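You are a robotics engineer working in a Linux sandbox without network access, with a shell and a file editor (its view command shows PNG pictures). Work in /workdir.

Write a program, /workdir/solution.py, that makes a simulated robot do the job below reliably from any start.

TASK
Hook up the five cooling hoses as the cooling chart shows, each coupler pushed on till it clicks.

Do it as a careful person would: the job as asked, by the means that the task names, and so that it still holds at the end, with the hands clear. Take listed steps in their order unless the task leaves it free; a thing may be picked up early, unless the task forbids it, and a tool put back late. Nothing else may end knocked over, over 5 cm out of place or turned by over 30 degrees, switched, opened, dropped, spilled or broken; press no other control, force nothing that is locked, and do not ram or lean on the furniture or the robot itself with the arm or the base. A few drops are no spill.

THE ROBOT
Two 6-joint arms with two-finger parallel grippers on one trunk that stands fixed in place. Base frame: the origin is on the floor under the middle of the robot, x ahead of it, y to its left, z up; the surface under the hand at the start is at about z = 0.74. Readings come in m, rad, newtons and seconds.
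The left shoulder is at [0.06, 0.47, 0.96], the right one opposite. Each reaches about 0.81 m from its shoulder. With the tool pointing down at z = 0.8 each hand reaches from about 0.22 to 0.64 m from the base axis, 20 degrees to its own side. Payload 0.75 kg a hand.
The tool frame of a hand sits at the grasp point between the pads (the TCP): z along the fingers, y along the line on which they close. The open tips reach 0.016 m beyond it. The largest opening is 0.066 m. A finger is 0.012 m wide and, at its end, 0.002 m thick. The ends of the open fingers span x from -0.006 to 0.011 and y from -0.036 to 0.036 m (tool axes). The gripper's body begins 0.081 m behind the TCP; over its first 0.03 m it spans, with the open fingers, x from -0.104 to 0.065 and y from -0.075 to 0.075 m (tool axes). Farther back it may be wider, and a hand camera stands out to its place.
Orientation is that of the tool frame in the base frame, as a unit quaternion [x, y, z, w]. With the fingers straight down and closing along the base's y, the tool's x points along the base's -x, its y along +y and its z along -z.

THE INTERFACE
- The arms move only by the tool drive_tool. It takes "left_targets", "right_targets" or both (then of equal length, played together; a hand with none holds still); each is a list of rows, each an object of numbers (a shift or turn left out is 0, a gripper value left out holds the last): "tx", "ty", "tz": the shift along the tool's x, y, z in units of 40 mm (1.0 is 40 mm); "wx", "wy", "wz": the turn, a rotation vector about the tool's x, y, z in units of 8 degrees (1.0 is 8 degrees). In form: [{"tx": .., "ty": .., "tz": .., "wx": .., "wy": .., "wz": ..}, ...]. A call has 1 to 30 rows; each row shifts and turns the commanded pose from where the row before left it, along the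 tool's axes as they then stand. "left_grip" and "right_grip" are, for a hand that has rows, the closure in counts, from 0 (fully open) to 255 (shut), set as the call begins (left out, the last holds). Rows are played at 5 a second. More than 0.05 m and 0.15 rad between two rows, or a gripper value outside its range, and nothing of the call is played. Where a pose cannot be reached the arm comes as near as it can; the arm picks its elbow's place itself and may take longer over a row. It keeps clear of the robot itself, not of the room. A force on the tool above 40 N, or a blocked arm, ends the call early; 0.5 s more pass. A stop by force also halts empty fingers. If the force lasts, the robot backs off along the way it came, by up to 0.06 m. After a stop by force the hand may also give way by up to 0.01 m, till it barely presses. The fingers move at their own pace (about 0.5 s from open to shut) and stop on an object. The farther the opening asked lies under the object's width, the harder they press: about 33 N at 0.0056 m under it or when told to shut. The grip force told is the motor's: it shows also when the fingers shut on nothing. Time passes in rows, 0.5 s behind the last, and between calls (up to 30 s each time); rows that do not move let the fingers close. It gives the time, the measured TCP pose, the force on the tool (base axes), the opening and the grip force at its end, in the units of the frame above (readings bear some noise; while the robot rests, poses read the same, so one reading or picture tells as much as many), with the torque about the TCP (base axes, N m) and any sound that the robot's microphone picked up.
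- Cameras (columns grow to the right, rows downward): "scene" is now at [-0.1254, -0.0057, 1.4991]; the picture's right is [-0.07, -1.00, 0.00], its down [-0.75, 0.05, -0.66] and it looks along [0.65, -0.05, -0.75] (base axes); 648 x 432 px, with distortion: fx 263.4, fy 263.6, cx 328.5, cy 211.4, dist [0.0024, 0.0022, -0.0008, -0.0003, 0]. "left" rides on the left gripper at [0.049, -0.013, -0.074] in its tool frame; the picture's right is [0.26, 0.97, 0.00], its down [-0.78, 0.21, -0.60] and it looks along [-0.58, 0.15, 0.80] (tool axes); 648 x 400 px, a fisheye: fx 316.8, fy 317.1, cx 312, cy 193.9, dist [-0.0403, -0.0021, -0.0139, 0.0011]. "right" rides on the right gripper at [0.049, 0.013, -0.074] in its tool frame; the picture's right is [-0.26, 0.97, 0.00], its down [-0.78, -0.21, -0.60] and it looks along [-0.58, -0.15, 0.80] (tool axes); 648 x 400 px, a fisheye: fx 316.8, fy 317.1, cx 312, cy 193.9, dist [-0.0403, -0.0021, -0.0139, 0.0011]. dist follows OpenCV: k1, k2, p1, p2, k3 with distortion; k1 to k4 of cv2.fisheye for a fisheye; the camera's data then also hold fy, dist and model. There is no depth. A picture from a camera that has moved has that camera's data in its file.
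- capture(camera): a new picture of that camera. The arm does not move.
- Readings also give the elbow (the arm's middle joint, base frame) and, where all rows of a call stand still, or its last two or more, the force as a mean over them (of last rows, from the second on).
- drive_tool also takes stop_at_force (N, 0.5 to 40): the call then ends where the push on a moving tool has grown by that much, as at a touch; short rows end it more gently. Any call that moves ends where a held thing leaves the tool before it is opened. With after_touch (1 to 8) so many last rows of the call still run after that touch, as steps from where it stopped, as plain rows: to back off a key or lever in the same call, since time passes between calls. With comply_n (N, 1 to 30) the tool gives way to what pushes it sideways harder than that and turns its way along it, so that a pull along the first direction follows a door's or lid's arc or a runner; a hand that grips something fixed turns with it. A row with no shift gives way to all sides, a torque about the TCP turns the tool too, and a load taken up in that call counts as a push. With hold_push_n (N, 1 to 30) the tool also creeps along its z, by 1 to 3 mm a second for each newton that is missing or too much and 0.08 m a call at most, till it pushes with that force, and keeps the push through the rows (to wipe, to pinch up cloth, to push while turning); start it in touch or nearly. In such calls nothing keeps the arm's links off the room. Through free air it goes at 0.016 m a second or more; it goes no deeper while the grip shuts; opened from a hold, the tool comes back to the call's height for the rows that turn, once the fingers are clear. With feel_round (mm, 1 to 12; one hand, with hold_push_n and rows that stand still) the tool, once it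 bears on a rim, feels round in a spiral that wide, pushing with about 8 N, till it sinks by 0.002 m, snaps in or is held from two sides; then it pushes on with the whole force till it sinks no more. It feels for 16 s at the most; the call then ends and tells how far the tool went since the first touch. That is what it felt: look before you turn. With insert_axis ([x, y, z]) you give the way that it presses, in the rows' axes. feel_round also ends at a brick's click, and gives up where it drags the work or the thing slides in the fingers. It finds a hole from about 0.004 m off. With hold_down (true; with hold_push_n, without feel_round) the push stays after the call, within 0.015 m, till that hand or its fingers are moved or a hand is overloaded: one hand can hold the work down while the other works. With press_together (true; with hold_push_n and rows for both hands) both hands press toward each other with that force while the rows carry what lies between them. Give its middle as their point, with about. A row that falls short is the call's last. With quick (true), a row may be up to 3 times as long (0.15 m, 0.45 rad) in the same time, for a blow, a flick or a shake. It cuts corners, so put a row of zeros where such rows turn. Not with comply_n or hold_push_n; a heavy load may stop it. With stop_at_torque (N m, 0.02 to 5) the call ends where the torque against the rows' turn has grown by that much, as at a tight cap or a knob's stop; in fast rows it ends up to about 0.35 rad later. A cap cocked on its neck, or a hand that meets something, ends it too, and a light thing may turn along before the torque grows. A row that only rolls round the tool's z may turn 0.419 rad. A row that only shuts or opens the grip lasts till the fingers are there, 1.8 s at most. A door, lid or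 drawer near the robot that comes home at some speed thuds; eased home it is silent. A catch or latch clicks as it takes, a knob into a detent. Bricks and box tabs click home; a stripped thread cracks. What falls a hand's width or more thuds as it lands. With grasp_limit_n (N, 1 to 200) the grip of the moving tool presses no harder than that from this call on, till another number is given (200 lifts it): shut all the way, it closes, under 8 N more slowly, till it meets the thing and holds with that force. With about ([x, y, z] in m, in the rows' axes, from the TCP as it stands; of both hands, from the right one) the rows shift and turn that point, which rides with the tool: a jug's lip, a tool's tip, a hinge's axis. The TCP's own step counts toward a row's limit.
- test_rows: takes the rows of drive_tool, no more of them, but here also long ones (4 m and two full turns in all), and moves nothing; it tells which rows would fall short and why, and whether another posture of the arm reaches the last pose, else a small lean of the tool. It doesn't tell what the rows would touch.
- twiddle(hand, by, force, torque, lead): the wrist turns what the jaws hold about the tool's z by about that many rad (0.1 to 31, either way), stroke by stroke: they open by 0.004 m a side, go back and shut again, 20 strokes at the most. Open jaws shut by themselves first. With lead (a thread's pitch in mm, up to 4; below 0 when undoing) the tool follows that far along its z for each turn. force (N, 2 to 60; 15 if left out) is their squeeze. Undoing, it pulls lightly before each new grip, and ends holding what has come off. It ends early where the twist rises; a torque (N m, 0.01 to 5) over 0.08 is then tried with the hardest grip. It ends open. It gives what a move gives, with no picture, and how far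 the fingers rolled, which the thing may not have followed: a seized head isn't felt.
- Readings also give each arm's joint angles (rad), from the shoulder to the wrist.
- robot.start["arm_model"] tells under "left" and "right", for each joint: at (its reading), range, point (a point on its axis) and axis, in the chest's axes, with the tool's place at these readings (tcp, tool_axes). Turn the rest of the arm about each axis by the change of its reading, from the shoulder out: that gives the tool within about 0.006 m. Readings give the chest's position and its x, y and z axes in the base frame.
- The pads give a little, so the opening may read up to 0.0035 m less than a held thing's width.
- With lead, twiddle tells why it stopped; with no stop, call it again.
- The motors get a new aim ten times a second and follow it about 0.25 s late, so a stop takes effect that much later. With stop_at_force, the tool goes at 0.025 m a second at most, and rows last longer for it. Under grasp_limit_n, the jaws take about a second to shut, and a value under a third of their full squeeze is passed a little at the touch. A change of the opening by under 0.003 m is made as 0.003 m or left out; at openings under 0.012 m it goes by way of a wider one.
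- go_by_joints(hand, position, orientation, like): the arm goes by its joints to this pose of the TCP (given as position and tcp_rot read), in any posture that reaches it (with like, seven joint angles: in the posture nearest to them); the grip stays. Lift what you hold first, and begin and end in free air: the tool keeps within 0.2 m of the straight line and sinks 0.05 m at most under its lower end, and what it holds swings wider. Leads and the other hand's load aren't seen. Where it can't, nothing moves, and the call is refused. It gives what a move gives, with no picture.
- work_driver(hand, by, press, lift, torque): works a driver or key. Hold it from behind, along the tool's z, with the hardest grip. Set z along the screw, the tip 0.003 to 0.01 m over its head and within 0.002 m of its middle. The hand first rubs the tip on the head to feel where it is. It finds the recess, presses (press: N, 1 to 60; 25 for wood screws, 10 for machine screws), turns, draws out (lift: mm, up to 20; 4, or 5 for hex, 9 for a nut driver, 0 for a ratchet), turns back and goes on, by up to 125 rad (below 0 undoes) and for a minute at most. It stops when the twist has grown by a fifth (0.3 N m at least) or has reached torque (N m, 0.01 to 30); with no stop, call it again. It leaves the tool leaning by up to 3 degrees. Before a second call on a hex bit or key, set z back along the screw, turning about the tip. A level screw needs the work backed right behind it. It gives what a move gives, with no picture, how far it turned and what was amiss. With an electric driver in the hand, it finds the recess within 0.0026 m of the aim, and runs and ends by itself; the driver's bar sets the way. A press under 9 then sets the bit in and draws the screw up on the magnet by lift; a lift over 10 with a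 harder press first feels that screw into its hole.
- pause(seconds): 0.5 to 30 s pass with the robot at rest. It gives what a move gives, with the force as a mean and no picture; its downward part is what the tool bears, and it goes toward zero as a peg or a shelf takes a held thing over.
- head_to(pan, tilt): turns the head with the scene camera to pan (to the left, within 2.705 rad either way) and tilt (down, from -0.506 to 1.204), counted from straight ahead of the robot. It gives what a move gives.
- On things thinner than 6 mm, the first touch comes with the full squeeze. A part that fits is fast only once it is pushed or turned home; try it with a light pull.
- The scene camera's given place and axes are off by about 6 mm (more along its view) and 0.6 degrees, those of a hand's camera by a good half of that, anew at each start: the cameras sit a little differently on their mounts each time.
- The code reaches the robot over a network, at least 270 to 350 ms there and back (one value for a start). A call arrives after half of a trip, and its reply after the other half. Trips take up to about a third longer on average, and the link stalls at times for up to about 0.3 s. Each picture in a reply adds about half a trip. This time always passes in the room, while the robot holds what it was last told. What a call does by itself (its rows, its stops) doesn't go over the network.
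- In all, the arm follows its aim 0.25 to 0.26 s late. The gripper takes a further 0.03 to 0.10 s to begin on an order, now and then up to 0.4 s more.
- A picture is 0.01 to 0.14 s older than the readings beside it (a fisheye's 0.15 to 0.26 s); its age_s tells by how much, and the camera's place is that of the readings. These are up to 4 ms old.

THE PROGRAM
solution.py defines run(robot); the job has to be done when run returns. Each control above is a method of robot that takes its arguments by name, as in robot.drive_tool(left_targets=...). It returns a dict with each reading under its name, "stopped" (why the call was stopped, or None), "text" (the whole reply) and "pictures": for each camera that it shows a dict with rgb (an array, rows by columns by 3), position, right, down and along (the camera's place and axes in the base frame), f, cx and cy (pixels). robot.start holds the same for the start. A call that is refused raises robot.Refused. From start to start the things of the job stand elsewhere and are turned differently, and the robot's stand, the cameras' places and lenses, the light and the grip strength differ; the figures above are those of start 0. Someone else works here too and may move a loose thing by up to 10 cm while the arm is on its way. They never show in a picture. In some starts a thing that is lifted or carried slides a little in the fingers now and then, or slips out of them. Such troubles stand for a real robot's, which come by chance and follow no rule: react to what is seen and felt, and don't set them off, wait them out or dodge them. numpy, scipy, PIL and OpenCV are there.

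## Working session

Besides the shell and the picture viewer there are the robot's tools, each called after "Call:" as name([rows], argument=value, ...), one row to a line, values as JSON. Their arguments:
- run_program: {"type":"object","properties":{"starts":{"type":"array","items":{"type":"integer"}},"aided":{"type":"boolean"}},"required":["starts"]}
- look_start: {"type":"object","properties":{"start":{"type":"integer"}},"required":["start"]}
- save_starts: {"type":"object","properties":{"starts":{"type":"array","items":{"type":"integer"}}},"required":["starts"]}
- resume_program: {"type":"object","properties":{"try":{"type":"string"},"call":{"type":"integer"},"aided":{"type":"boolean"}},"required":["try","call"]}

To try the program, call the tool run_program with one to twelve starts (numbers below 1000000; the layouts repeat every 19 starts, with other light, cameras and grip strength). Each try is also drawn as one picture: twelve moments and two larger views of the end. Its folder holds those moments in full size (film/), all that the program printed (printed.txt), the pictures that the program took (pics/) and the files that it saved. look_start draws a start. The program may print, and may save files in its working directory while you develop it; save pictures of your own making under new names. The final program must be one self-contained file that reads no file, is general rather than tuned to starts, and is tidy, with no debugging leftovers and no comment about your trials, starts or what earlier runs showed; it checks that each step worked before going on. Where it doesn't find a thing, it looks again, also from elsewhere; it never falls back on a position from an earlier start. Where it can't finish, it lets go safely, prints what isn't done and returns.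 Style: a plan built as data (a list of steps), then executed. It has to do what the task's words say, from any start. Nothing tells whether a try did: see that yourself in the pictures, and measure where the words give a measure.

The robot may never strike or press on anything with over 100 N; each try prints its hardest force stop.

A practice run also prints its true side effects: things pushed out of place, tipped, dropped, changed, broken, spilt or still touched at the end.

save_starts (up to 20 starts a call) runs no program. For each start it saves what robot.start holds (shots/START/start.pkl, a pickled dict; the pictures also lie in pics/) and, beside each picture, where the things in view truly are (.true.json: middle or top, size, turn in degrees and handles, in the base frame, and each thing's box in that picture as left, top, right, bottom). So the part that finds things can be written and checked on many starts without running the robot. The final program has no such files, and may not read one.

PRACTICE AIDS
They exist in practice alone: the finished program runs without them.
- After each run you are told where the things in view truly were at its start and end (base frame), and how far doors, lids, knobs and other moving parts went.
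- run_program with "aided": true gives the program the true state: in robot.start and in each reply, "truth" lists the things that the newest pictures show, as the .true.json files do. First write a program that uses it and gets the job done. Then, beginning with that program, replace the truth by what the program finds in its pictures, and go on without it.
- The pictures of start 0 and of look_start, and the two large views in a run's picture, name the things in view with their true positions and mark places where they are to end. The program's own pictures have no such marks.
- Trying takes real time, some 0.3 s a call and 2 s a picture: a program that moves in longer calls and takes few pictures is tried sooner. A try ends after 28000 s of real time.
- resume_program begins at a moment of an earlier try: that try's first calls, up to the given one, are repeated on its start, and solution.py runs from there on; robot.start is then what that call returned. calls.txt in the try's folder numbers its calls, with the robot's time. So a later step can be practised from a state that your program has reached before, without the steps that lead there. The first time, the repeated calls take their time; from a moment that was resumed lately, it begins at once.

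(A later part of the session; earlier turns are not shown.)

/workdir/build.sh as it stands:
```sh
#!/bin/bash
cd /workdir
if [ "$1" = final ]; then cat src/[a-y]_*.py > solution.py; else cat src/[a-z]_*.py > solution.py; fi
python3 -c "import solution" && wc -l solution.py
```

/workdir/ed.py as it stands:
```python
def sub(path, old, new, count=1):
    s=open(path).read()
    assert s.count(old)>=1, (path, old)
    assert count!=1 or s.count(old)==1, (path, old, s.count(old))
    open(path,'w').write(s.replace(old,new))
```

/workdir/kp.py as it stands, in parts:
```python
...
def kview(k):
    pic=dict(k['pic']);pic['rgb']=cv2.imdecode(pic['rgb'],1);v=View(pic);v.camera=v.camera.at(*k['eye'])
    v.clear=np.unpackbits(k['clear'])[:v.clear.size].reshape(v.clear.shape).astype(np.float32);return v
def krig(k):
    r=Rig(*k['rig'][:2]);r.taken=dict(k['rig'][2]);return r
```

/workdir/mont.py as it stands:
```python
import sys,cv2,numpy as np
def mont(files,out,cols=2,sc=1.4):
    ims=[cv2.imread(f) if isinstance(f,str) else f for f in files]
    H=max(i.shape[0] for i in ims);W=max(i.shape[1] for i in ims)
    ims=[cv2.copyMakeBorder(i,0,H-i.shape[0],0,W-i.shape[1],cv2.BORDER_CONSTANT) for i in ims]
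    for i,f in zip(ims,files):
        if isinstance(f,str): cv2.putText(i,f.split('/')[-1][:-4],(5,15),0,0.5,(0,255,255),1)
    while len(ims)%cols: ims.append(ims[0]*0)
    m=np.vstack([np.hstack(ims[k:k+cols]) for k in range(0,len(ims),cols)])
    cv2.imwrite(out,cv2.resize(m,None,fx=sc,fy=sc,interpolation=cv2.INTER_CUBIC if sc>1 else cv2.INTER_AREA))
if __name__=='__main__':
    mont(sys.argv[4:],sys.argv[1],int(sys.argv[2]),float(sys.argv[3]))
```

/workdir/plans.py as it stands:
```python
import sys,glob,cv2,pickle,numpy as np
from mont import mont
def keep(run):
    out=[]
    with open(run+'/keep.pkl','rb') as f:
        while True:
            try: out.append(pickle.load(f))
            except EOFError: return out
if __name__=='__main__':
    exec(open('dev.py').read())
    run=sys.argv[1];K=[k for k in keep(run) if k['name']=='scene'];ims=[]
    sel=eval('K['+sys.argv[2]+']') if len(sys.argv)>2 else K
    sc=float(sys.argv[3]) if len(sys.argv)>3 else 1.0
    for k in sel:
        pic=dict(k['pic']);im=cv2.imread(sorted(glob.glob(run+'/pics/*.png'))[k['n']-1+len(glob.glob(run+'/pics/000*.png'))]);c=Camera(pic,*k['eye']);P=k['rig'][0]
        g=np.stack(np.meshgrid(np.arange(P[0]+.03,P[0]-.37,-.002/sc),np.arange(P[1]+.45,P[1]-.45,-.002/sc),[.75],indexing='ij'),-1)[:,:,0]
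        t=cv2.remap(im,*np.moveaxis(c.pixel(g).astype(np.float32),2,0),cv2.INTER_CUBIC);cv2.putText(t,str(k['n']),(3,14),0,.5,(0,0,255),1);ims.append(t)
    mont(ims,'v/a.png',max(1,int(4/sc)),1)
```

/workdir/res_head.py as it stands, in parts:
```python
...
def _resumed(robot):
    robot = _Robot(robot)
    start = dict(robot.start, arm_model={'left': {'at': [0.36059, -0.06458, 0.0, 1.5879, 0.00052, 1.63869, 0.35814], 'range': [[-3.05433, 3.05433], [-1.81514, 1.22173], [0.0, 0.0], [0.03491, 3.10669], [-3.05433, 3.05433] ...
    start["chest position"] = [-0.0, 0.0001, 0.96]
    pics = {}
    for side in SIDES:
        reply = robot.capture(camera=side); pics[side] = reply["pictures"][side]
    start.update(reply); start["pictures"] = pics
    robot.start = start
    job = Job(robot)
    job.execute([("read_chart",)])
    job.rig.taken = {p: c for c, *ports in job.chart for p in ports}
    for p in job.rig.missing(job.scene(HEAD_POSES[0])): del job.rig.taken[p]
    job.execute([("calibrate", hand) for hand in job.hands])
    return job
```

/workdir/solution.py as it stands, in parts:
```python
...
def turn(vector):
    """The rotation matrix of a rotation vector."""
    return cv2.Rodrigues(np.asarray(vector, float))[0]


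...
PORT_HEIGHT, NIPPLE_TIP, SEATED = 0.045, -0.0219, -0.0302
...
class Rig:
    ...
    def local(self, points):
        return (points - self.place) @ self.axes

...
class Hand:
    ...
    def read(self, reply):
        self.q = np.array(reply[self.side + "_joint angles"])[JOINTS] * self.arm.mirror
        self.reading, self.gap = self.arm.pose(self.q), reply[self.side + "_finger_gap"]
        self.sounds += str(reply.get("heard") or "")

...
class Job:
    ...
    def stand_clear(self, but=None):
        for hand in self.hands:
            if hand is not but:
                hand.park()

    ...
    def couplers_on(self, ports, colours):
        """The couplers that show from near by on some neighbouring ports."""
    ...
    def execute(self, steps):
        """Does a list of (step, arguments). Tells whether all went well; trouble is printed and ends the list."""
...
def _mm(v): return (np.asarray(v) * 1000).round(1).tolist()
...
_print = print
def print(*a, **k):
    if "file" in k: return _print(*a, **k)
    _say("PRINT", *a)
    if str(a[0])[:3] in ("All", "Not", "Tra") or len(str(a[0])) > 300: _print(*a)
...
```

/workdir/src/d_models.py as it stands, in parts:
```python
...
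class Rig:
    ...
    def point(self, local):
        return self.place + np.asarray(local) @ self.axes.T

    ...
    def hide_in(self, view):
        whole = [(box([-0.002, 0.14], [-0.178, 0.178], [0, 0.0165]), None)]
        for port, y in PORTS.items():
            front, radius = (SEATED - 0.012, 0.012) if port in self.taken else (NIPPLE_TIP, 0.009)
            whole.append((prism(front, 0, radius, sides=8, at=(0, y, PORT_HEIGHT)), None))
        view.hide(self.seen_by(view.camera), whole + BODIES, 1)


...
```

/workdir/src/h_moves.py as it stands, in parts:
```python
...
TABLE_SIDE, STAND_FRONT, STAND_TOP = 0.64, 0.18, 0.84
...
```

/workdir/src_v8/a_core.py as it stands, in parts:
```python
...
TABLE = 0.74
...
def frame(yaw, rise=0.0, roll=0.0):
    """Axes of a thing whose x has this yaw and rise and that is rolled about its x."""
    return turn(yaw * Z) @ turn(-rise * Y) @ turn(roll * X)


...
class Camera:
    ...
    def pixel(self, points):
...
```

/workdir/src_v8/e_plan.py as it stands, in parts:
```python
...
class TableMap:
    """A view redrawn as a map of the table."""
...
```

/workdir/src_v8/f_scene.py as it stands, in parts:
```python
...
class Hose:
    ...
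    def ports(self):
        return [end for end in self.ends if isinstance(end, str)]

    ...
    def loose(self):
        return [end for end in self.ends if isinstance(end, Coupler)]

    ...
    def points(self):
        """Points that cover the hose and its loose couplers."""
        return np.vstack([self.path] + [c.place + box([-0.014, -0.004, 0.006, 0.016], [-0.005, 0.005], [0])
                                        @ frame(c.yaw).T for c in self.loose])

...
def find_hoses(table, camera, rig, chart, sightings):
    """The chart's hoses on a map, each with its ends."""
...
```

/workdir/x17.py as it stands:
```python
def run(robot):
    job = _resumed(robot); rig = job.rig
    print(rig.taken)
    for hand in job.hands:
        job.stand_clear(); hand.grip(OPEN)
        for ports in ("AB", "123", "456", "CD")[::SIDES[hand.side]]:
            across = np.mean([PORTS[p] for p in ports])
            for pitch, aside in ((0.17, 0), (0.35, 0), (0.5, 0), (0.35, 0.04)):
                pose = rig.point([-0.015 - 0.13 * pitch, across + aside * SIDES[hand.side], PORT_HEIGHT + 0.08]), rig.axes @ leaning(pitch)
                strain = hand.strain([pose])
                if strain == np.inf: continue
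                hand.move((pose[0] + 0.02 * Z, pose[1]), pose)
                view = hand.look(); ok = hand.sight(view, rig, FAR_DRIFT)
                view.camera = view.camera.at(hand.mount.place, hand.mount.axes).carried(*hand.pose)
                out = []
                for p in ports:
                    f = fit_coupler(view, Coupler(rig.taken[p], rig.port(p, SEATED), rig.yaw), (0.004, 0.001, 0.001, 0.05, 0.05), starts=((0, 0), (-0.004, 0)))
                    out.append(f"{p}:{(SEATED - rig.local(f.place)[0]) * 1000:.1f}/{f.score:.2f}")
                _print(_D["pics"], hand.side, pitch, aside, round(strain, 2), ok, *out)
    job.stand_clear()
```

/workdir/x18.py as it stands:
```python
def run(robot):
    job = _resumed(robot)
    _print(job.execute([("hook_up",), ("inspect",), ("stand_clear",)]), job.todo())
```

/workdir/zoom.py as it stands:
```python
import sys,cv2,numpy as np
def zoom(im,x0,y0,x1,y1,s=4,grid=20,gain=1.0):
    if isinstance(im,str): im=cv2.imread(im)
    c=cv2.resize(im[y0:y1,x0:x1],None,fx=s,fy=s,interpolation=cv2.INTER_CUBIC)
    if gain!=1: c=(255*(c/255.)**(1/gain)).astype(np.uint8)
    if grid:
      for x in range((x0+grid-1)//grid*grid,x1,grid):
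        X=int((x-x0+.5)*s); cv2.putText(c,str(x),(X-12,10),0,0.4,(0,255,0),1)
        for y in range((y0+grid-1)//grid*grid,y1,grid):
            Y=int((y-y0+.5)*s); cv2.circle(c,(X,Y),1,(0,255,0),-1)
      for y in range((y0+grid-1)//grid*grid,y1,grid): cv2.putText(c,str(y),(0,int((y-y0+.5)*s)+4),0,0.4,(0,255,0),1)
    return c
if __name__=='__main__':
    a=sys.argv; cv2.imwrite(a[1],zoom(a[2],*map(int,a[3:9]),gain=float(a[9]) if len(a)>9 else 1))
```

```bash
cd /workdir && grep -E "PRINT|STOPPED|pushed|OVER|MOVE|survey|SHIFT|EMPTY|HEARD|picked|SEAT|TROUBLE" runs/048_start152/dbg.txt | cut -c1-170; grep -A14 "MOVE" runs/048_start152/dbg.txt | head -34 | cut -c1-140
```

```text
[7 802s p4] EMPTY ['D']
[25 835s p10] PRINT calibrate: the right camera doesn't show the mould
[28 840s p11] survey b['A','3'] b['B','1'] k['2','5'] r['6','C'] r['4',(430,-26,-29)]
[28 840s p11] MOVE 0 0.7 right pick:(430,-26,-29),20,3 plug:D
[35 854s p13] TROUBLE in pick something lies in the fingers' way
[35 854s p13] PRINT pick: something lies in the fingers' way
[42 864s p14] survey b['A','3'] b['B','1'] k['2','5'] r['6','C'] r['4',(440,-28,-29)]
[42 864s p14] MOVE 0 4.5 right shift:(422,-40,-36),15
[42 864s p14] SHIFT [12.0, -32.9, 0.0]
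[57 892s p17] survey b['A','3'] b['B','1'] k['2','5'] r['6','C'] r['4',(434,-66,-37)]
[57 892s p17] MOVE 0 0.3 right pick:(434,-66,-37),20,0 plug:D
[64 906s p19] TROUBLE in pick something lies in the fingers' way
[64 906s p19] PRINT pick: something lies in the fingers' way
[71 916s p20] survey b['A','3'] b['B','1'] k['2','5'] r['6','C'] r['4',(432,-72,-37)]
[71 916s p20] MOVE 0 3.8 right shift:(421,-77,-48),15
[71 916s p20] SHIFT [-12.0, -32.9, 0.0]
[86 943s p23] survey b['A','3'] b['B','1'] k['2','5'] r['6','C'] r['4',(396,-88,-52)]
[86 943s p23] MOVE 0 0.1 right pick:(396,-88,-52),20,0 plug:D
[94 959s p25] picked gap 0.0109  [0.0]
[111 991s p27] HEARD snap
[113 994s p27] pushed True
[121 1006s p29] SEAT A 0.0 0.4 -0.6 0.66
[121 1006s p29] SEAT B -0.6 0.1 -0.4 0.7
[123 1009s p30] SEAT 1 0.3 0.2 -0.5 0.77
[123 1009s p30] SEAT 2 -0.2 -0.0 -0.3 0.7
[123 1009s p30] SEAT 3 -0.5 -0.7 0.4 0.79
[125 1013s p31] SEAT 4 0.1 0.2 0.0 0.68
[125 1013s p31] SEAT 5 -0.4 -0.4 -0.5 0.78
[125 1013s p31] SEAT 6 2.5 0.5 0.4 0.72
[129 1023s p32] SEAT C -0.1 0.2 -0.0 0.78
[129 1023s p32] SEAT D -0.4 -0.2 -0.3 0.7
[129 1023s p32] survey b['A','3'] b['B','1'] k['2','5'] r['4','D'] r['6','C']
[129 1023s p32] MOVE 0.2 right press_home:6,(527,-23,0),20
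[148 1064s p34] pushed None
[156 1076s p36] SEAT A -0.5 0.5 -0.2 0.74
[156 1076s p36] SEAT B -0.3 -0.6 -0.7 0.69
[158 1080s p37] SEAT 1 0.4 0.2 -0.5 0.76
[158 1080s p37] SEAT 2 -0.1 0.0 -0.3 0.73
[158 1080s p37] SEAT 3 -0.4 -0.7 0.3 0.8
[160 1084s p38] SEAT 4 0.1 0.2 0.2 0.69
[160 1084s p38] SEAT 5 -0.2 -0.6 -0.2 0.74
[160 1084s p38] SEAT 6 -0.2 0.0 0.0 0.78
[164 1094s p39] SEAT C 0.0 0.1 -0.2 0.73
[164 1094s p39] SEAT D -0.1 -0.2 -0.1 0.72
[167 1099s p40] survey b['A','3'] b['B','1'] k['2','5'] r['4','D'] r['6','C']
[28 840s p11] MOVE 0 0.7 right pick:(430,-26,-29),20,3 plug:D
[29 847s p11]     move [-1.6, -0.4, -2.0] [-0.1, 0.1, 0.2] 0.0348 [0.0, 0.0, 0.0]
[30 847s p12]   fit r[418.1, -37.1, 738.9] yaw-35.7 rise-3.8 roll58.0 s0.66
[30 847s p12]   fit r[424.3, -31.2, 749.5] yaw-23.7 rise-0.6 roll21.2 s0.13
[30 847s p12]   fit k[415.3, -30.1, 746.0] yaw-22.6 rise-4.9 roll29.2 s0.22
[30 847s p12]   fit r[406.4, -27.6, 754.8] yaw-37.0 rise-10.7 roll58.0 s0.38
[30 847s p12]   fit r[424.3, -31.2, 749.5] yaw-23.7 rise-0.6 roll21.2 s0.13
[30 847s p12]   fit k[415.3, -30.1, 746.0] yaw-22.6 rise-4.9 roll29.2 s0.22
[31 849s p12]     move [-0.6, -0.5, -3.0] [-0.6, 0.2, 0.3] 0.0279 [0.3, 0.2, 1.5]
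[32 849s p13]   fit r[422.4, -39.6, 740.3] yaw-36.3 rise-4.4 roll116.3 s0.65
[33 851s p13]     move [-4.5, 3.7, 2.6] [0.1, -0.0, 0.5] 0.0221 [3.4, -2.4, -0.3]
[34 853s p13]     move [-5.1, 5.7, 8.8] [0.3, -0.3, 0.8] 0.0226 [3.4, -2.4, -0.3]
[35 854s p13]     move [0.5, -1.0, -1.3] [0.1, 0.4, 0.3] 0.0218 [3.4, -2.4, -0.3]
[35 854s p13] TROUBLE in pick something lies in the fingers' way
[35 854s p13] PRINT pick: something lies in the fingers' way
--
[42 864s p14] MOVE 0 4.5 right shift:(422,-40,-36),15
[42 864s p14]   shift
[42 864s p14] SHIFT [12.0, -32.9, 0.0]
[43 871s p14]     move [-0.8, -1.6, -1.6] [-0.1, 0.2, 0.2] 0.0348 [0.0, 0.0, 0.0]
[44 871s p15]   fit r[426.1, -40.9, 741.3] yaw-38.5 rise-4.1 roll-0.5 s0.54
[44 871s p15]   fit r[427.9, -42.2, 738.6] yaw-38.0 rise-3.9 roll120.2 s0.58
[44 871s p15]   fit r[415.3, -32.8, 758.3] yaw-39.5 rise-4.5 roll58.4 s0.37
[44 871s p15]   fit r[427.9, -42.2, 738.6] yaw-38.0 rise-3.9 roll120.2 s0.58
[45 873s p15]     move [0.9, -1.2, -2.0] [-0.1, -0.1, 0.2] 0.0279 [-0.4, 0.6, 1.0]
[46 873s p16]   fit r[432.4, -41.8, 740.6] yaw-38.5 rise-2.6 roll164.0 s0.58
[47 876s p16]     move [-5.0, 2.5, -0.7] [-0.3, 0.3, 0.5] 0.0278 [3.1, -1.1, 1.5]
[48 877s p16]     move [2.3, 0.5, 1.4] [0.1, -0.1, 0.2] 0.0279 [3.1, -1.1, 1.5]
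[49 879s p16]     grip 255 0.0178
[50 882s p16]     move [11.4, 7.7, 10.0] [1.9, -2.3, 1.4] 0.0179 [3.1, -1.1, 1.5]
[51 884s p16]     grip 148 0.0279
--
[57 892s p17] MOVE 0 0.3 right pick:(434,-66,-37),20,0 plug:D
[58 899s p17]     move [-1.7, 0.2, -1.6] [-0.2, 0.1, 0.3] 0.0348 [0.0, 0.0, 0.0]
```

```bash
cd /workdir && cat > x20.py <<'E'
def run(robot):
    job = _resumed(robot); rig = job.rig
    for p, c in job.couplers_on("456", rig.taken).items(): _print(p, "short", _mm(SEATED - rig.local(c.place)[0]))
    job.stand_clear()
E
./build.sh; cat res_head.py x20.py >> solution.py; python3 - <<'E'
import re
L=open('runs/040_start152/calls.txt').read().splitlines()
print(L[0]); 
print([ (l.split()[0]) for l in L if 'capture' in l])
E
cat runs/040_start152/printed.txt; ls runs/040_start152/pics/*.png | xargs -n1 basename | tr '\n' ' '
```

```text
2002 solution.py
1 1.4 s go_by_joints
['4', '7', '10', '15', '18', '20', '22', '25', '27', '29', '48', '50', '52', '62', '64', '86', '88', '90', '96', '98', '119', '121', '123', '134', '136', '157', '159', '161', '174', '176', '178', '184', '186', '206', '208', '210', '227', '229', '231', '241', '243', '264', '266', '268', '274', '276', '298', '300', '302', '312', '314', '335', '337', '339', '345', '347', '367', '369', '371', '383', '385', '406', '408', '410', '424', '426', '428', '434', '436', '458', '459']
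plug: the coupler slipped or caught on something
All five hoses are hooked up as the chart shows.
000_left.png 000_right.png 000_scene.png 005_scene.png 009_left.png 012_left.png 019_right.png 023_right.png 026_right.png 028_right.png 032_scene.png 035_left.png 037_left.png 062_scene.png 065_right.png 067_right.png 080_right.png 082_right.png 108_scene.png 110_right.png 112_right.png 119_right.png 121_right.png 145_scene.png 147_left.png 149_left.png 162_left.png 164_left.png 188_scene.png 190_left.png 192_left.png 206_scene.png 208_left.png 210_left.png 216_left.png 219_left.png 240_scene.png 242_right.png 244_right.png 263_scene.png 265_left.png 267_left.png 278_left.png 280_left.png 302_scene.png 304_left.png 306_left.png 312_left.png 314_left.png 338_scene.png 340_left.png 342_left.png 353_left.png 355_left.png 377_scene.png 379_left.png 381_left.png 387_left.png 389_left.png 410_scene.png 412_left.png 414_left.png 427_left.png 429_left.png 451_scene.png 453_right.png 455_right.png 469_scene.png 471_right.png 473_right.png 479_right.png 481_right.png 504_scene.png 505_scene.png 
```

Call:
resume_program(try="040_start152", call=406)

```text
start 152: the program ran to its end; ended at 844 s after 27 calls; force stops 0; side effects: none; picture: runs/049_start152/film.png
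truly, at the start (base frame, m): blue hose middle [0.302, 0.373, 0.746]; blue hose coupler middle [0.389, 0.465, 0.75], turned -69.0 degrees; blue hose coupler middle [0.428, 0.364, 0.75], turned -69.0 degrees; blue hose middle [0.334, 0.041, 0.746]; blue hose coupler middle [0.395, 0.153, 0.75], turned -58.0 degrees; blue hose coupler middle [0.47, 0.043, 0.75], turned -66.0 degrees; black hose middle [0.383, -0.28, 0.746]; black hose coupler middle [0.453, -0.175, 0.75], turned -59.0 degrees; black hose coupler middle [0.509, -0.268, 0.75], turned -59.0 degrees; red hose middle [0.313, 0.184, 0.746]; red hose coupler middle [0.37, 0.297, 0.75], turned -53.0 degrees; red hose coupler middle [0.437, 0.212, 0.75], turned -54.0 degrees; red hose middle [0.296, -0.068, 0.751]; red hose coupler middle [0.367, 0.015, 0.751], turned 158.0 degrees; red hose coupler middle [0.393, -0.049, 0.75], turned 83.0 degrees
truly, at the end (base frame, m): blue hose middle [0.425, 0.251, 0.775]; blue hose coupler middle [0.526, 0.375, 0.785], turned -90.0 degrees; blue hose coupler middle [0.526, 0.125, 0.785], turned -91.0 degrees; blue hose middle [0.413, 0.275, 0.765]; blue hose coupler middle [0.526, 0.325, 0.785], turned -90.0 degrees; blue hose coupler middle [0.525, 0.225, 0.785], turned -90.0 degrees; black hose middle [0.416, 0.1, 0.765]; black hose coupler middle [0.526, 0.175, 0.785], turned -90.0 degrees; black hose coupler middle [0.526, 0.025, 0.785], turned -90.0 degrees; red hose middle [0.378, 0.074, 0.757]; red hose coupler middle [0.526, 0.075, 0.785], turned -91.0 degrees; red hose coupler middle [0.425, -0.027, 0.75], turned -118.0 degrees; red hose middle [0.413, -0.076, 0.774]; red hose coupler middle [0.526, -0.125, 0.785], turned 91.0 degrees; red hose coupler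 middle [0.526, -0.025, 0.785], turned 90.0 degrees
4 short -0.0
5 short -0.6
6 short 0.1
```

```bash
cd /workdir && python3 - <<'E'
from ed import sub
sub('res_head.py','''    job.execute([("calibrate", hand) for hand in job.hands])
''','''    for hand in job.hands:
        if hand.side == "right" and os.path.exists("/workdir/res152"): hand.shift, hand.twist = np.array([0.003, 0.014, 0.005]), turn(np.radians([-4.5, -3, 7.5]))
        any(job.execute([("calibrate", hand)]) for _ in range(3))
''')
sub('res_head.py',''' and os.path.exists("/workdir/res152")''',''' and RES152''')
E
echo "RES152 = True" > x21.py; cat x18.py >> x21.py; ./build.sh; cat res_head.py x21.py >> solution.py
```

```text
2002 solution.py
```

Call:
resume_program(try="040_start152", call=406)

```text
start 152: the program ran to its end; ended at 1184 s after 219 calls; force stops 0; side effects: none; picture: runs/050_start152/film.png
truly, at the start (base frame, m): blue hose middle [0.302, 0.373, 0.746]; blue hose coupler middle [0.389, 0.465, 0.75], turned -69.0 degrees; blue hose coupler middle [0.428, 0.364, 0.75], turned -69.0 degrees; blue hose middle [0.334, 0.041, 0.746]; blue hose coupler middle [0.395, 0.153, 0.75], turned -58.0 degrees; blue hose coupler middle [0.47, 0.043, 0.75], turned -66.0 degrees; black hose middle [0.383, -0.28, 0.746]; black hose coupler middle [0.453, -0.175, 0.75], turned -59.0 degrees; black hose coupler middle [0.509, -0.268, 0.75], turned -59.0 degrees; red hose middle [0.313, 0.184, 0.746]; red hose coupler middle [0.37, 0.297, 0.75], turned -53.0 degrees; red hose coupler middle [0.437, 0.212, 0.75], turned -54.0 degrees; red hose middle [0.296, -0.068, 0.751]; red hose coupler middle [0.367, 0.015, 0.751], turned 158.0 degrees; red hose coupler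 middle [0.393, -0.049, 0.75], turned 83.0 degrees
truly, at the end (base frame, m): blue hose middle [0.425, 0.251, 0.774]; blue hose coupler middle [0.526, 0.375, 0.785], turned -90.0 degrees; blue hose coupler middle [0.526, 0.125, 0.785], turned -91.0 degrees; blue hose middle [0.413, 0.275, 0.765]; blue hose coupler middle [0.526, 0.325, 0.785], turned -90.0 degrees; blue hose coupler middle [0.525, 0.225, 0.785], turned -90.0 degrees; black hose middle [0.416, 0.099, 0.763]; black hose coupler middle [0.526, 0.175, 0.785], turned -90.0 degrees; black hose coupler middle [0.526, 0.025, 0.785], turned -90.0 degrees; red hose middle [0.425, -0.049, 0.776]; red hose coupler middle [0.526, 0.075, 0.785], turned -90.0 degrees; red hose coupler middle [0.526, -0.175, 0.786], turned -91.0 degrees; red hose middle [0.413, -0.077, 0.773]; red hose coupler middle [0.526, -0.125, 0.785], turned 91.0 degrees; red hose coupler middle [0.526, -0.025, 0.785], turned 90.0 degrees
True []
```

```bash
cd /workdir && grep -E "PRINT|STOPPED|pushed|OVER|MOVE|survey|SHIFT|EMPTY|HEARD|picked|SEAT 6|TROUBLE" runs/050_start152/dbg.txt | cut -c1-170; grep -A24 "MOVE" runs/050_start152/dbg.txt | head -24 | cut -c1-140
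```

```text
[7 802s p4] EMPTY ['D']
[24 832s p9] survey b['A','3'] b['B','1'] k['2','5'] r['6','C'] r['4',(430,-26,-29)]
[24 832s p9] MOVE 0 0.4 right pick:(430,-26,-29),20,3 plug:D
[32 849s p11] TROUBLE in move the right hand was held up
[32 849s p11] TROUBLE in pick the right hand was held up
[32 849s p11] PRINT pick: the right hand was held up
[41 863s p12] survey b['A','3'] b['B','1'] k['2','5'] r['6','C'] r['4',(416,-28,-37)]
[41 863s p12] MOVE 0 2.0 right pick:(416,-28,-37),15,3 plug:D
[48 876s p14] TROUBLE in pick something lies in the fingers' way
[48 876s p14] PRINT pick: something lies in the fingers' way
[55 886s p15] survey b['A','3'] b['B','1'] k['2','5'] r['6','C'] r['4',(416,-32,-45)]
[55 886s p15] MOVE 0 6.8 left shift:(414,-25,-36),30
[55 886s p15] SHIFT [12.0, 32.9, 0.0]
[62 901s p17] TROUBLE in shift something lies in the fingers' way
[62 901s p17] TROUBLE in shift something lies in the fingers' way
[62 901s p17] PRINT shift: something lies in the fingers' way
[68 909s p18] survey b['A','3'] b['B','1'] k['2','5'] r['6','C'] r['4',(410,-28,-37)]
[68 909s p18] MOVE 0 1.4 right pick:(410,-28,-37),20,3 plug:D
[75 923s p20] TROUBLE in pick something lies in the fingers' way
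[75 923s p20] PRINT pick: something lies in the fingers' way
[82 933s p21] survey b['A','3'] b['B','1'] k['2','5'] r['6','C'] r['4',(412,-32,-45)]
[82 933s p21] MOVE 0 6.8 left shift:(409,-27,-40),30
[82 933s p21] SHIFT [12.0, 32.9, 0.0]
[89 948s p23] TROUBLE in shift something lies in the fingers' way
[89 948s p23] TROUBLE in shift something lies in the fingers' way
[89 948s p23] PRINT shift: something lies in the fingers' way
[90 949s p23] HEARD pop
[96 958s p24] EMPTY ['6']
[98 963s p25] SEAT 6 none
[100 966s p26] SEAT 6 none
[102 969s p27] SEAT 6 none
[106 980s p28] SEAT 6 none
[106 980s p28] survey b['A','3'] b['B','1'] k['2','5'] r['4',(412,-46,-45)] r['C',(512,-22,0)]
[106 980s p28] MOVE 0 0.3 right pick:(412,-46,-45),20,3 plug:D
[115 998s p30] TROUBLE in pick something lies in the fingers' way
[115 998s p30] PRINT pick: something lies in the fingers' way
[122 1009s p31] survey b['A','3'] b['B','1'] k['2','5'] r['4',(410,-52,-45)] r['C',(516,-22,0)]
[122 1009s p31] MOVE 0 1.3 right shift:(410,-46,-44),15
[122 1009s p31] SHIFT [28.7, -20.1, 0.0]
[137 1036s p34] survey b['A','3'] b['B','1'] k['2','5'] r['4',(414,-88,-45)] r['C',(514,-22,7)]
[137 1036s p34] MOVE 0 0.0 right pick:(414,-88,-45),20,0 plug:D
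[145 1051s p36] picked gap 0.0111  [0.0]
[163 1084s p38] HEARD snap
[165 1087s p38] pushed True
[171 1095s p39] survey b['A','3'] b['B','1'] k['2','5'] r['4','D'] r['C',(516,-24,7)]
[171 1095s p39] MOVE 0 0.7 right pick:(516,-24,7),20,0 plug:6
[179 1110s p41] picked gap 0.0111  [0.0]
[198 1146s p43] HEARD snap
[200 1148s p43] pushed True
[212 1168s p47] SEAT 6 -0.3 -0.1 -0.2 0.87
[219 1183s p49] survey b['A','3'] b['B','1'] k['2','5'] r['4','D'] r['6','C']
[24 832s p9] MOVE 0 0.4 right pick:(430,-26,-29),20,3 plug:D
[25 839s p9]     move [-0.7, -0.9, -1.8] [-0.3, 0.2, -0.1] 0.0348 [0.0, 0.0, 0.0]
[26 839s p10]   fit r[432.1, -25.9, 747.7] yaw-27.3 rise2.5 roll-2.8 s0.61
[26 839s p10]   fit r[431.9, -25.8, 747.9] yaw-27.4 rise2.4 roll-2.5 s0.63
[26 839s p10]   fit r[428.8, -23.8, 751.5] yaw-28.2 rise0.7 roll56.2 s0.56
[26 839s p10]   fit r[431.9, -25.8, 747.9] yaw-27.4 rise2.4 roll-2.5 s0.63
[27 841s p10]     move [-0.5, -0.6, -1.4] [-0.3, 0.1, -0.0] 0.0279 [0.3, 0.3, 0.7]
[28 841s p11]   fit r[431.8, -24.9, 748.9] yaw-27.7 rise2.4 roll58.0 s0.63
[29 843s p11]     move [0.6, -1.3, -1.2] [-0.3, 0.2, 0.1] 0.022 [-0.1, 1.2, 1.5]
[30 844s p11]     move [-0.2, 1.8, 0.2] [-0.1, 0.1, 0.0] 0.022 [-0.1, 1.2, 1.5]
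[31 846s p11]     grip 255 0.0111
[32 849s p11] TROUBLE in move the right hand was held up
[32 849s p11] TROUBLE in pick the right hand was held up
[32 849s p11] PRINT pick: the right hand was held up
[32 849s p11]   release
[33 850s p11]     grip 255 0.0112
[34 853s p11]     move [-2.1, -1.2, -3.5] [-0.7, 0.7, 0.1] 0.0111 [-0.1, 1.2, 1.5]
[35 854s p11]     grip 148 0.0281
[36 856s p11]     move [-0.7, 1.4, -0.5] [0.0, 0.1, -0.2] 0.0281 [-0.1, 1.2, 1.5]
[37 857s p11]     grip 0 0.066
[38 859s p11]     move [-0.9, 0.8, -0.1] [-0.0, 0.1, -0.2] 0.066 [-0.1, 1.2, 1.5]
[41 863s p12] survey b['A','3'] b['B','1'] k['2','5'] r['6','C'] r['4',(416,-28,-37)]
[41 863s p12] MOVE 0 2.0 right pick:(416,-28,-37),15,3 plug:D
[42 869s p12]     move [-1.7, -0.3, -1.6] [-0.3, -0.0, 0.2] 0.035 [0.0, 0.0, 0.0]
```

```bash
cd /workdir && cat kp.py | head -40; cat t_plan.py | head -40; grep -n "class Hose" -A48 src/f_scene.py; grep -n "def in_space" -A16 src/f_scene.py; ls runs | cut -c1-3 | uniq -c | tail -24 | tr '\n' ';'
```

```text
import glob,pickle,cv2,numpy as np
from plans import keep
def kview(k):
    pic=dict(k['pic']);pic['rgb']=cv2.imdecode(pic['rgb'],1);v=View(pic);v.camera=v.camera.at(*k['eye'])
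    v.clear=np.unpackbits(k['clear'])[:v.clear.size].reshape(v.clear.shape).astype(np.float32);return v
def krig(k):
    r=Rig(*k['rig'][:2]);r.taken=dict(k['rig'][2]);return r
exec(open('dev.py').read())
import time,sys
z=open('src/z_debug.py').read();exec(z[z.index('def _e(e)'):z.index('def _planner')]);exec(z[z.index('def _ms('):z.index('def _hide')])
class R:
    def __init__(s,st): s.start=st
chart=[(1,'A','3'),(1,'B','1'),(3,'2','5'),(2,'4','D'),(2,'6','C')]
def apart(h,o): return np.linalg.norm(h.points()[:, None, :2] - o.points()[:, :2], axis=-1).min()
LAY=pickle.load(open('lay19.pkl','rb'))
def bez(A,B,k):
    u=np.linspace(0,1,50)[:,None]
    return (1-u)**3*A.point(TAIL)+3*u*(1-u)**2*A.point(-k)+3*u*u*(1-u)*B.point(-k)+u**3*B.point(TAIL)
def lies_under(table,h,o): return float(apart(h,o)<.006 and h.n<o.n) if h.colour!=o.colour else .3*(apart(h,o)<.006)
def mk(rig,hands,H,shifts):
    global find_hoses,TableMap
    find_hoses=lambda *a:H;TableMap=lambda *a:None;rig.hide_in=lambda v:None
    class J: pass
    j=J();j.rig,j.chart,j.hands,j.failures,j.shifts=rig,chart,hands,[],shifts;j.camera=None;j.sightings=[]
    return Planner(j,j)
rng=np.random.default_rng(int(sys.argv[2]) if len(sys.argv)>2 else 0)
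for s in eval(sys.argv[1]):
    S=pickle.load(open(f'shots/{s}/start.pkl','rb'));hands=[Hand(R(S),side) for side in SIDES]
    T,rp=LAY[s];rig=Rig(rp,0.);H=[]
    for i in range(0,15,3):
        k=dict(blue=1,red=2,black=3)[T[i]['name'].split()[0]]
        A,B=[Coupler(k,np.r_[c['centre'][:2],LYING],wrap(np.radians(c['yaw']+90))) for c in T[i+1:i+3]]
        for c in (A,B):
            if (c.place-T[i]['centre'])@c.axes[:,0]<0: c.yaw=wrap(c.yaw+np.pi)
        h=Hose(k,[A,B],bez(A,B,.25));h.n=T[i]['centre'][2]-1;H.append(h)
    print('==',s,rig.place[:2].round(3),_hs(H))
    n=0;out=[]
    for e in [(0,'','')]:
        shifts=[]
        while len(rig.taken)<10 and n<30:
            n+=1;t=time.time();p=mk(rig,hands,H,shifts)
            m=p.next_move()
            if m.hand is None: print('NO MOVE');n=99;break
            c=m.steps[0][1];h=[h for h in H if any(x is c for x in h.ends)][0];last=m.steps[-1];H.remove(h)
            if '-v' in sys.argv: print(' ',e[1]+e[2],_ms(m),round(time.time()-t,1))
            other=m.steps[2][1] if len(m.steps)==4 else [x for x in h.ends if x is not c][0]
            if len(m.steps)==4 and last[0]=='plug':
93:class Hose:
94-    colour: int
95-    ends: list          # each a loose Coupler, the name of the port that it is on, or None if it isn't seen
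96-    path: np.ndarray    # from the first end to the second
97-    doubt: float = 0.0  # near 0 if no other way of pairing the ends comes into question
98-
99-    @property
100-    def ports(self):
101-        return [end for end in self.ends if isinstance(end, str)]
102-
103-    @property
104-    def loose(self):
105-        return [end for end in self.ends if isinstance(end, Coupler)]
106-
107-    def path_from(self, end):
108-        return self.path if end is self.ends[0] else self.path[::-1]
109-
110-    def opens(self, end):
111-        """1 if the hose's bend lies to the left of this end as it points ahead, else -1."""
112-        return -1 if wrap(np.diff(heading(np.diff(self.path_from(end), axis=0)))).sum() > 0 else 1
113-
114-    def end(self, side):
115-        """The loose end from which the hose bends to this side, if there is one, else another."""
116-        return max(self.loose, key=lambda coupler: side * self.opens(coupler))
117-
118-    def points(self):
119-        """Points that cover the hose and its loose couplers."""
120-        return np.vstack([self.path] + [c.place + box([-0.014, -0.004, 0.006, 0.016], [-0.005, 0.005], [0])
121-                                        @ frame(c.yaw).T for c in self.loose])
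122-
123-    def without(self, end):
124-        """What is left of the hose without one loose end and the stretch next to it."""
125-        return Hose(self.colour, [c for c in self.loose if c is not end], self.path_from(end)[10:])
126-
127-
128-def in_space(path, camera, plugged):
129-    """A path on the map as points in space. A hose droops from each end that is plugged in."""
130-    run = np.linspace(0, HOSE_LENGTH, len(path))
131-    from_port = np.minimum(run if plugged[0] else np.inf, run[::-1] if plugged[1] else np.full(len(run), np.inf))
132-    heights = 0.005 + (PORT_HEIGHT - 0.005) * np.cos(np.pi / 2 * np.minimum(from_port / 0.22, 1)) ** 2
133-    return camera.on_level(camera.pixel(np.c_[path, np.full(len(path), LYING)]), TABLE + heights[:, None])
134-
135-
136-def find_hoses(table, camera, rig, chart, sightings):
137-    """The chart's hoses on a map, each with its ends."""
138-    def tail(end):
139-        if isinstance(end, Coupler):
140-            return end.point(TAIL), end.yaw + np.pi
141-        a, b = camera.on_level(camera.pixel([rig.port(end, SEATED + TAIL - d) for d in (0, 0.01)]), LYING)
128:def in_space(path, camera, plugged):
129-    """A path on the map as points in space. A hose droops from each end that is plugged in."""
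130-    run = np.linspace(0, HOSE_LENGTH, len(path))
131-    from_port = np.minimum(run if plugged[0] else np.inf, run[::-1] if plugged[1] else np.full(len(run), np.inf))
132-    heights = 0.005 + (PORT_HEIGHT - 0.005) * np.cos(np.pi / 2 * np.minimum(from_port / 0.22, 1)) ** 2
133-    return camera.on_level(camera.pixel(np.c_[path, np.full(len(path), LYING)]), TABLE + heights[:, None])
134-
135-
136-def find_hoses(table, camera, rig, chart, sightings):
137-    """The chart's hoses on a map, each with its ends."""
138-    def tail(end):
139-        if isinstance(end, Coupler):
140-            return end.point(TAIL), end.yaw + np.pi
141-        a, b = camera.on_level(camera.pixel([rig.port(end, SEATED + TAIL - d) for d in (0, 0.01)]), LYING)
142-        return a, heading(b - a)
143-
144-    def hose(colour, ends, path, doubt):
     12 027;     12 028;      1 029;     12 030;      1 031;     12 032;      1 033;      1 034;      4 035;     12 036;     12 037;      4 038;      4 039;     10 040;      1 041;      1 042;      1 043;      1 044;      1 045;      1 046;      1 047;      1 048;      1 049;      1 050;
```

```bash
cd /workdir && cat dev.py; ls runs/0{28,30,32,35,37}_*/keep.pkl | wc -l; nproc; cat > t_under.py <<'E'
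exec(open('dev.py').read())
import glob,sys,pickle
from multiprocessing import Pool
chart=[(1,'A','3'),(1,'B','1'),(3,'2','5'),(2,'4','D'),(2,'6','C')]
def one(d):
    out=[]
    for k in keep(d):
        if k['name']!='scene' or len(k['rig'][2])%2==0: continue
        v=kview(k);rig=krig(k);rig.hide_in(v)
        table=TableMap(v,(0.14,rig.place[1]-TABLE_SIDE),rig.place[:2]+[0.1,TABLE_SIDE])
        u=rig.local(table.grid);table.maps[(u[...,0]>-0.008)&(np.abs(u[...,1])<0.31)]=0
        H=find_hoses(table,v.camera,rig,chart,[])
        for h in H:
            if h.ports and h.loose:
                c=h.loose[0];best=None
                for o in H:
                    if o is h: continue
                    P=o.points();x,y,z=((P-c.place)@frame(c.yaw)).T
                    dist=np.hypot(x-np.clip(x,-0.025,0.022),y);i=dist.argmin()
                    if best is None or dist[i]<best[0]: best=(dist[i],x[i],y[i],P[i,2]-TABLE,len(o.ports))
                out.append((d,k['n'],h.ports[0],best))
    return out
if __name__=='__main__':
    ds=[d for r in sys.argv[1:] for d in sorted(glob.glob(f'runs/{r}_*')) if glob.glob(d+'/keep.pkl')]
    R=[x for o in Pool(8).map(one,ds) for x in o]
    print(len(R),len(ds))
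    for d,n,p,b in sorted((r for r in R if r[3]),key=lambda r:r[3][0]):
        if b[0]<0.028: print(d[5:],n,p,(np.array(b[:4])*1000).round(),b[4])
E
grep -n "def keep" -A10 plans.py; timeout 560 python3 t_under.py 028 030 032 035 037 038 039 048
```

```text
import glob,pickle
src=''.join(open(f).read() for f in sorted(glob.glob('/workdir/src/[a-y]_*.py')) if 'hand0' not in f)
open('/tmp/lib.py','w').write(src)
exec(compile(src,'/tmp/lib.py','exec'))
from mont import mont
from zoom import zoom
np.set_printoptions(suppress=True,linewidth=170,precision=4)
def rpose(r,s): return np.array(r[s+'_position']),Rotation.from_quat(r[s+'_tcp_rot']).as_matrix()
def draw(view,camera,ol,sc=3,roi=None,im=None):
    im=np.asarray(view.camera.picture['rgb'])[...,::-1].copy()
    px,n=normals(camera,ol[0],ol[1])
    off,st,cl=view.edges(px,n,ol[2],2.5)
    if roi is None: roi=(0,0,im.shape[1],im.shape[0])
    if np.isscalar(roi):
        c=np.median(px,0).astype(int);x0=int(np.clip(c[0]-roi,0,im.shape[1]-2*roi));y0=int(np.clip(c[1]-roi,0,im.shape[0]-2*roi));roi=(x0,y0,x0+2*roi,y0+2*roi)
    im=zoom(im,*roi,sc,0,1.3)
    for p,o,s,c in zip(px,off,st,cl):
        q=((p-roi[:2]+.5)*sc-.5)
        cv2.circle(im,tuple(np.round(q*8).astype(int).tolist()),10,(255,255,0) if not c else (0,255,0) if s>.5 and abs(o)<1.2 else (255,0,255),-1,cv2.LINE_AA,3)
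    return im
def drawplan(P,hoses,sc=1.5):
    m=np.clip(P.maps[...,[1,0,2]]+P.maps[...,[0]]*[0,0,1]+P.maps[...,[3]]*.6+~P.clear[...,None]*.15,0,1)
    im=cv2.resize((m[::-1,::-1]*255).astype(np.uint8),None,fx=sc,fy=sc);H,W=P.clear.shape
    f=lambda p:np.round((np.array([W,H])-.5-((np.asarray(p)[...,:2]-P.low)/CELL)[...,::-1])*sc-.5).astype(np.int32)
    for h in hoses:
        cv2.polylines(im,[f(h.path)],False,(0,255,0),1)
        for e in h.ends:
            if isinstance(e,Coupler): cv2.arrowedLine(im,tuple(f(e.point(TAIL)).tolist()),tuple(f(e.point(.03)).tolist()),(255,0,255),1)
    return im
40
2
3:def keep(run):
4-    out=[]
5-    with open(run+'/keep.pkl','rb') as f:
6-        while True:
7-            try: out.append(pickle.load(f))
8-            except EOFError: return out
9-if __name__=='__main__':
10-    exec(open('dev.py').read())
11-    run=sys.argv[1];K=[k for k in keep(run) if k['name']=='scene'];ims=[]
12-    sel=eval('K['+sys.argv[2]+']') if len(sys.argv)>2 else K
13-    sc=float(sys.argv[3]) if len(sys.argv)>3 else 1.0ls: cannot access 'runs/030_*/keep.pkl': No such file or directory
multiprocessing.pool.RemoteTraceback: 
"""
Traceback (most recent call last):
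  File "/workdir/t_under.py", line 7, in one
    for k in keep(d):
             ^^^^
NameError: name 'keep' is not defined
"""

The above exception was the direct cause of the following exception:

Traceback (most recent call last):
  File "/workdir/t_under.py", line 25, in <module>
    R=[x for o in Pool(8).map(one,ds) for x in o]
                  ~~~~~~~~~~~^^^^^^^^
NameError: name 'keep' is not defined
```

```bash
cd /workdir && sed -i "1a exec(open('kp.py').read())" t_under.py && sed -i 's/Pool(8)/Pool(2)/' t_under.py && timeout 560 python3 t_under.py 028 032 035 037 038 039 048
```

```text
274 49
028_start56 20 C [ 0. -7.  0.  5.] 0
048_start152 14 4 [  0. -19.  -0.  31.] 2
048_start152 11 4 [  1. -14.  -1.  29.] 2
028_start56 63 4 [ 1. 10. -1. 37.] 2
032_start115 77 A [  3. -24.   3.  40.] 2
039_start127 99 6 [  4. -28.  -2.  35.] 2
028_start63 14 6 [ 10.  11. -10.   9.] 0
032_start114 13 6 [ 10.  23. -10.   9.] 0
028_start57 14 6 [ 10. -32.   8.   9.] 0
028_start67 66 6 [ 11.  22. -11.  31.] 2
028_start67 68 6 [ 12.  21. -12.  31.] 2
028_start57 50 A [ 14.  28. -12.  27.] 2
032_start113 52 1 [ 14. -31.  13.  27.] 2
032_start114 49 A [ 15.  30. -12.  21.] 2
037_start139 14 6 [ 15. -35. -11.   9.] 0
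032_start119 50 A [ 15.  33. -11.  29.] 2
039_start142 99 1 [ 15. -29. -15.  37.] 2
028_start47 28 C [ 16. -36.  12.   9.] 2
039_start146 93 6 [ 16. -29. -16.  29.] 2
037_start139 16 6 [ 16. -34. -14.   9.] 0
037_start142 27 C [ 16. -40.   7.   7.] 2
032_start123 27 C [ 17. -35.  14.   9.] 2
032_start120 17 6 [ 17. -36. -13.   9.] 0
032_start120 19 6 [ 17. -36. -13.   9.] 0
028_start62 53 A [ 18.  33. -14.  24.] 2
035_start172 66 B [ 18. -42.  -7.   7.] 2
032_start122 49 B [ 18. -40. -10.   7.] 2
037_start137 27 C [ 18. -40.  11.   8.] 2
037_start138 47 A [ 18.  36. -11.  27.] 2
038_start137 33 C [ 19. -40.  11.   8.] 2
035_start153 33 C [ 19. -42.   9.   8.] 2
028_start45 27 B [ 19. -43.  -7.   6.] 2
028_start54 30 B [ 19. -38. -14.   9.] 2
039_start127 15 1 [ 20. -24.  20.   9.] 0
037_start146 40 A [ 20.  37. -14.  25.] 2
039_start127 60 A [ 21.  35. -16.  25.] 2
039_start140 33 B [ 21. -41. -14.   8.] 2
038_start146 80 C [ 22. -40.  16.   8.] 2
039_start146 18 1 [ 22. -41.  15.   9.] 0
037_start142 57 B [ 22. -45.  -9.   7.] 2
032_start114 59 4 [ 23. -44.  12.  21.] 2
032_start112 14 6 [ 23.  23. -23.   9.] 0
032_start117 57 B [ 23. -47.  -6.   6.] 2
028_start57 60 4 [ 23. -43.  13.  22.] 2
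032_start123 57 B [ 23. -42. -15.   7.] 2
028_start59 57 4 [ 23. -44.  13.  30.] 2
038_start144 101 C [ 23. -45.  12.   9.] 2
037_start135 57 4 [ 23. -42.  15.  33.] 2
028_start63 57 B [ 24. -47.  -8.   6.] 2
039_start140 90 6 [ 24. -23.  24.  25.] 2
038_start135 70 1 [ 24.  11. -24.  37.] 2
048_start152 23 4 [ 25.  39. -18.  27.] 2
032_start112 54 B [ 25. -47. -11.   6.] 2
048_start152 17 4 [ 25. -42.  18.  27.] 2
037_start140 37 B [ 25. -40. -20.   7.] 2
028_start47 58 B [ 25. -47. -13.   7.] 2
038_start135 85 4 [ 25. -47.  13.  31.] 2
039_start142 96 1 [ 26.  16. -26.  38.] 2
035_start134 33 C [ 27. -47.  14.   7.] 2
037_start146 60 6 [ 27. -41. -21.  33.] 2
039_start142 33 C [ 27. -45.  19.  10.] 2
037_start140 57 C [ 27. -46.  17.  10.] 2
037_start141 69 C [ 28. -47.  17.   9.] 2
039_start146 54 A [ 28.  38. -23.  37.] 2
```

```bash
cd /workdir && cat > t.py <<'E'
exec(open('dev.py').read());exec(open('kp.py').read())
ims=[]
for d,n in (('028_start56',63),('032_start115',77),('039_start127',99),('028_start67',66)):
    K=keep('runs/'+d);k=[k for k in K if k['name']=='scene' and k['n']==n][0]
    v=kview(k);rig=krig(k);c=v.camera.pixel(rig.point([-0.09,0,0])).astype(int)
    a=np.asarray(v.camera.picture['rgb'])[...,::-1][c[1]-60:c[1]+60,c[0]-130:c[0]+130]
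    a=cv2.resize(a,None,fx=648/260,fy=648/260,interpolation=cv2.INTER_CUBIC);a=cv2.copyMakeBorder(a,0,21,0,0,0);cv2.putText(a,d,(5,15),0,.6,(0,0,255),2)
    k2=[k for k in K if k['n']==n+1][0]
    b=np.asarray(kview(k2).camera.picture['rgb'])[...,::-1][:320]
    ims+=[a,b.copy()]
mont(ims,'v/m.png',2,1)
E
python3 t.py; for a in "028_start56 63" "032_start115 77" "039_start127 99" "028_start67 66"; do set -- $a; echo == $1; grep -E "PRINT|STOPPED|pushed|MOVE|SHIFT|EMPTY|pop|thud" runs/$1/dbg.txt | awk -v n=$2 '{p=$3; gsub(/[p\]]/,"",p); if (p+0>=n && p+0<n+14) print}' | cut -c1-130 | head -9; done
```

```text
== 028_start56
[445 830s p63] MOVE 3 0.0 right pick:(386,-207,-37),20 plug:D
[475 876s p67] pushed True
[481 886s p68] PRINT All five hoses are hooked up as the chart shows.
== 032_start115
[418 911s p77] MOVE 2 0.1 left pick:(426,52,-45),20 plug:3
[446 966s p81] pushed True
[452 974s p82] MOVE 2 14.5 left pick:(414,418,0),15 lift: let_down:(406,147,-13) plug:B
[483 1040s p86] pushed True
[489 1048s p87] MOVE 2 0.1 left pick:(394,126,-22),20 plug:1
== 039_start127
[533 1053s p99] MOVE 3 0.0 right pick:(460,-160,-14),20 plug:C
[561 1102s p104] pushed True
[568 1111s p106] PRINT All five hoses are hooked up as the chart shows.
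== 028_start67
[475 888s p66] MOVE 5 0.0 right pick:(428,-173,-37),20 plug:C
[477 894s p67] PRINT pick: the coupler isn't where it lay
[483 903s p68] MOVE 5 1.6 right pick:(428,-173,-37),25 plug:C
[512 948s p72] pushed True
[518 956s p73] PRINT All five hoses are hooked up as the chart shows.
```

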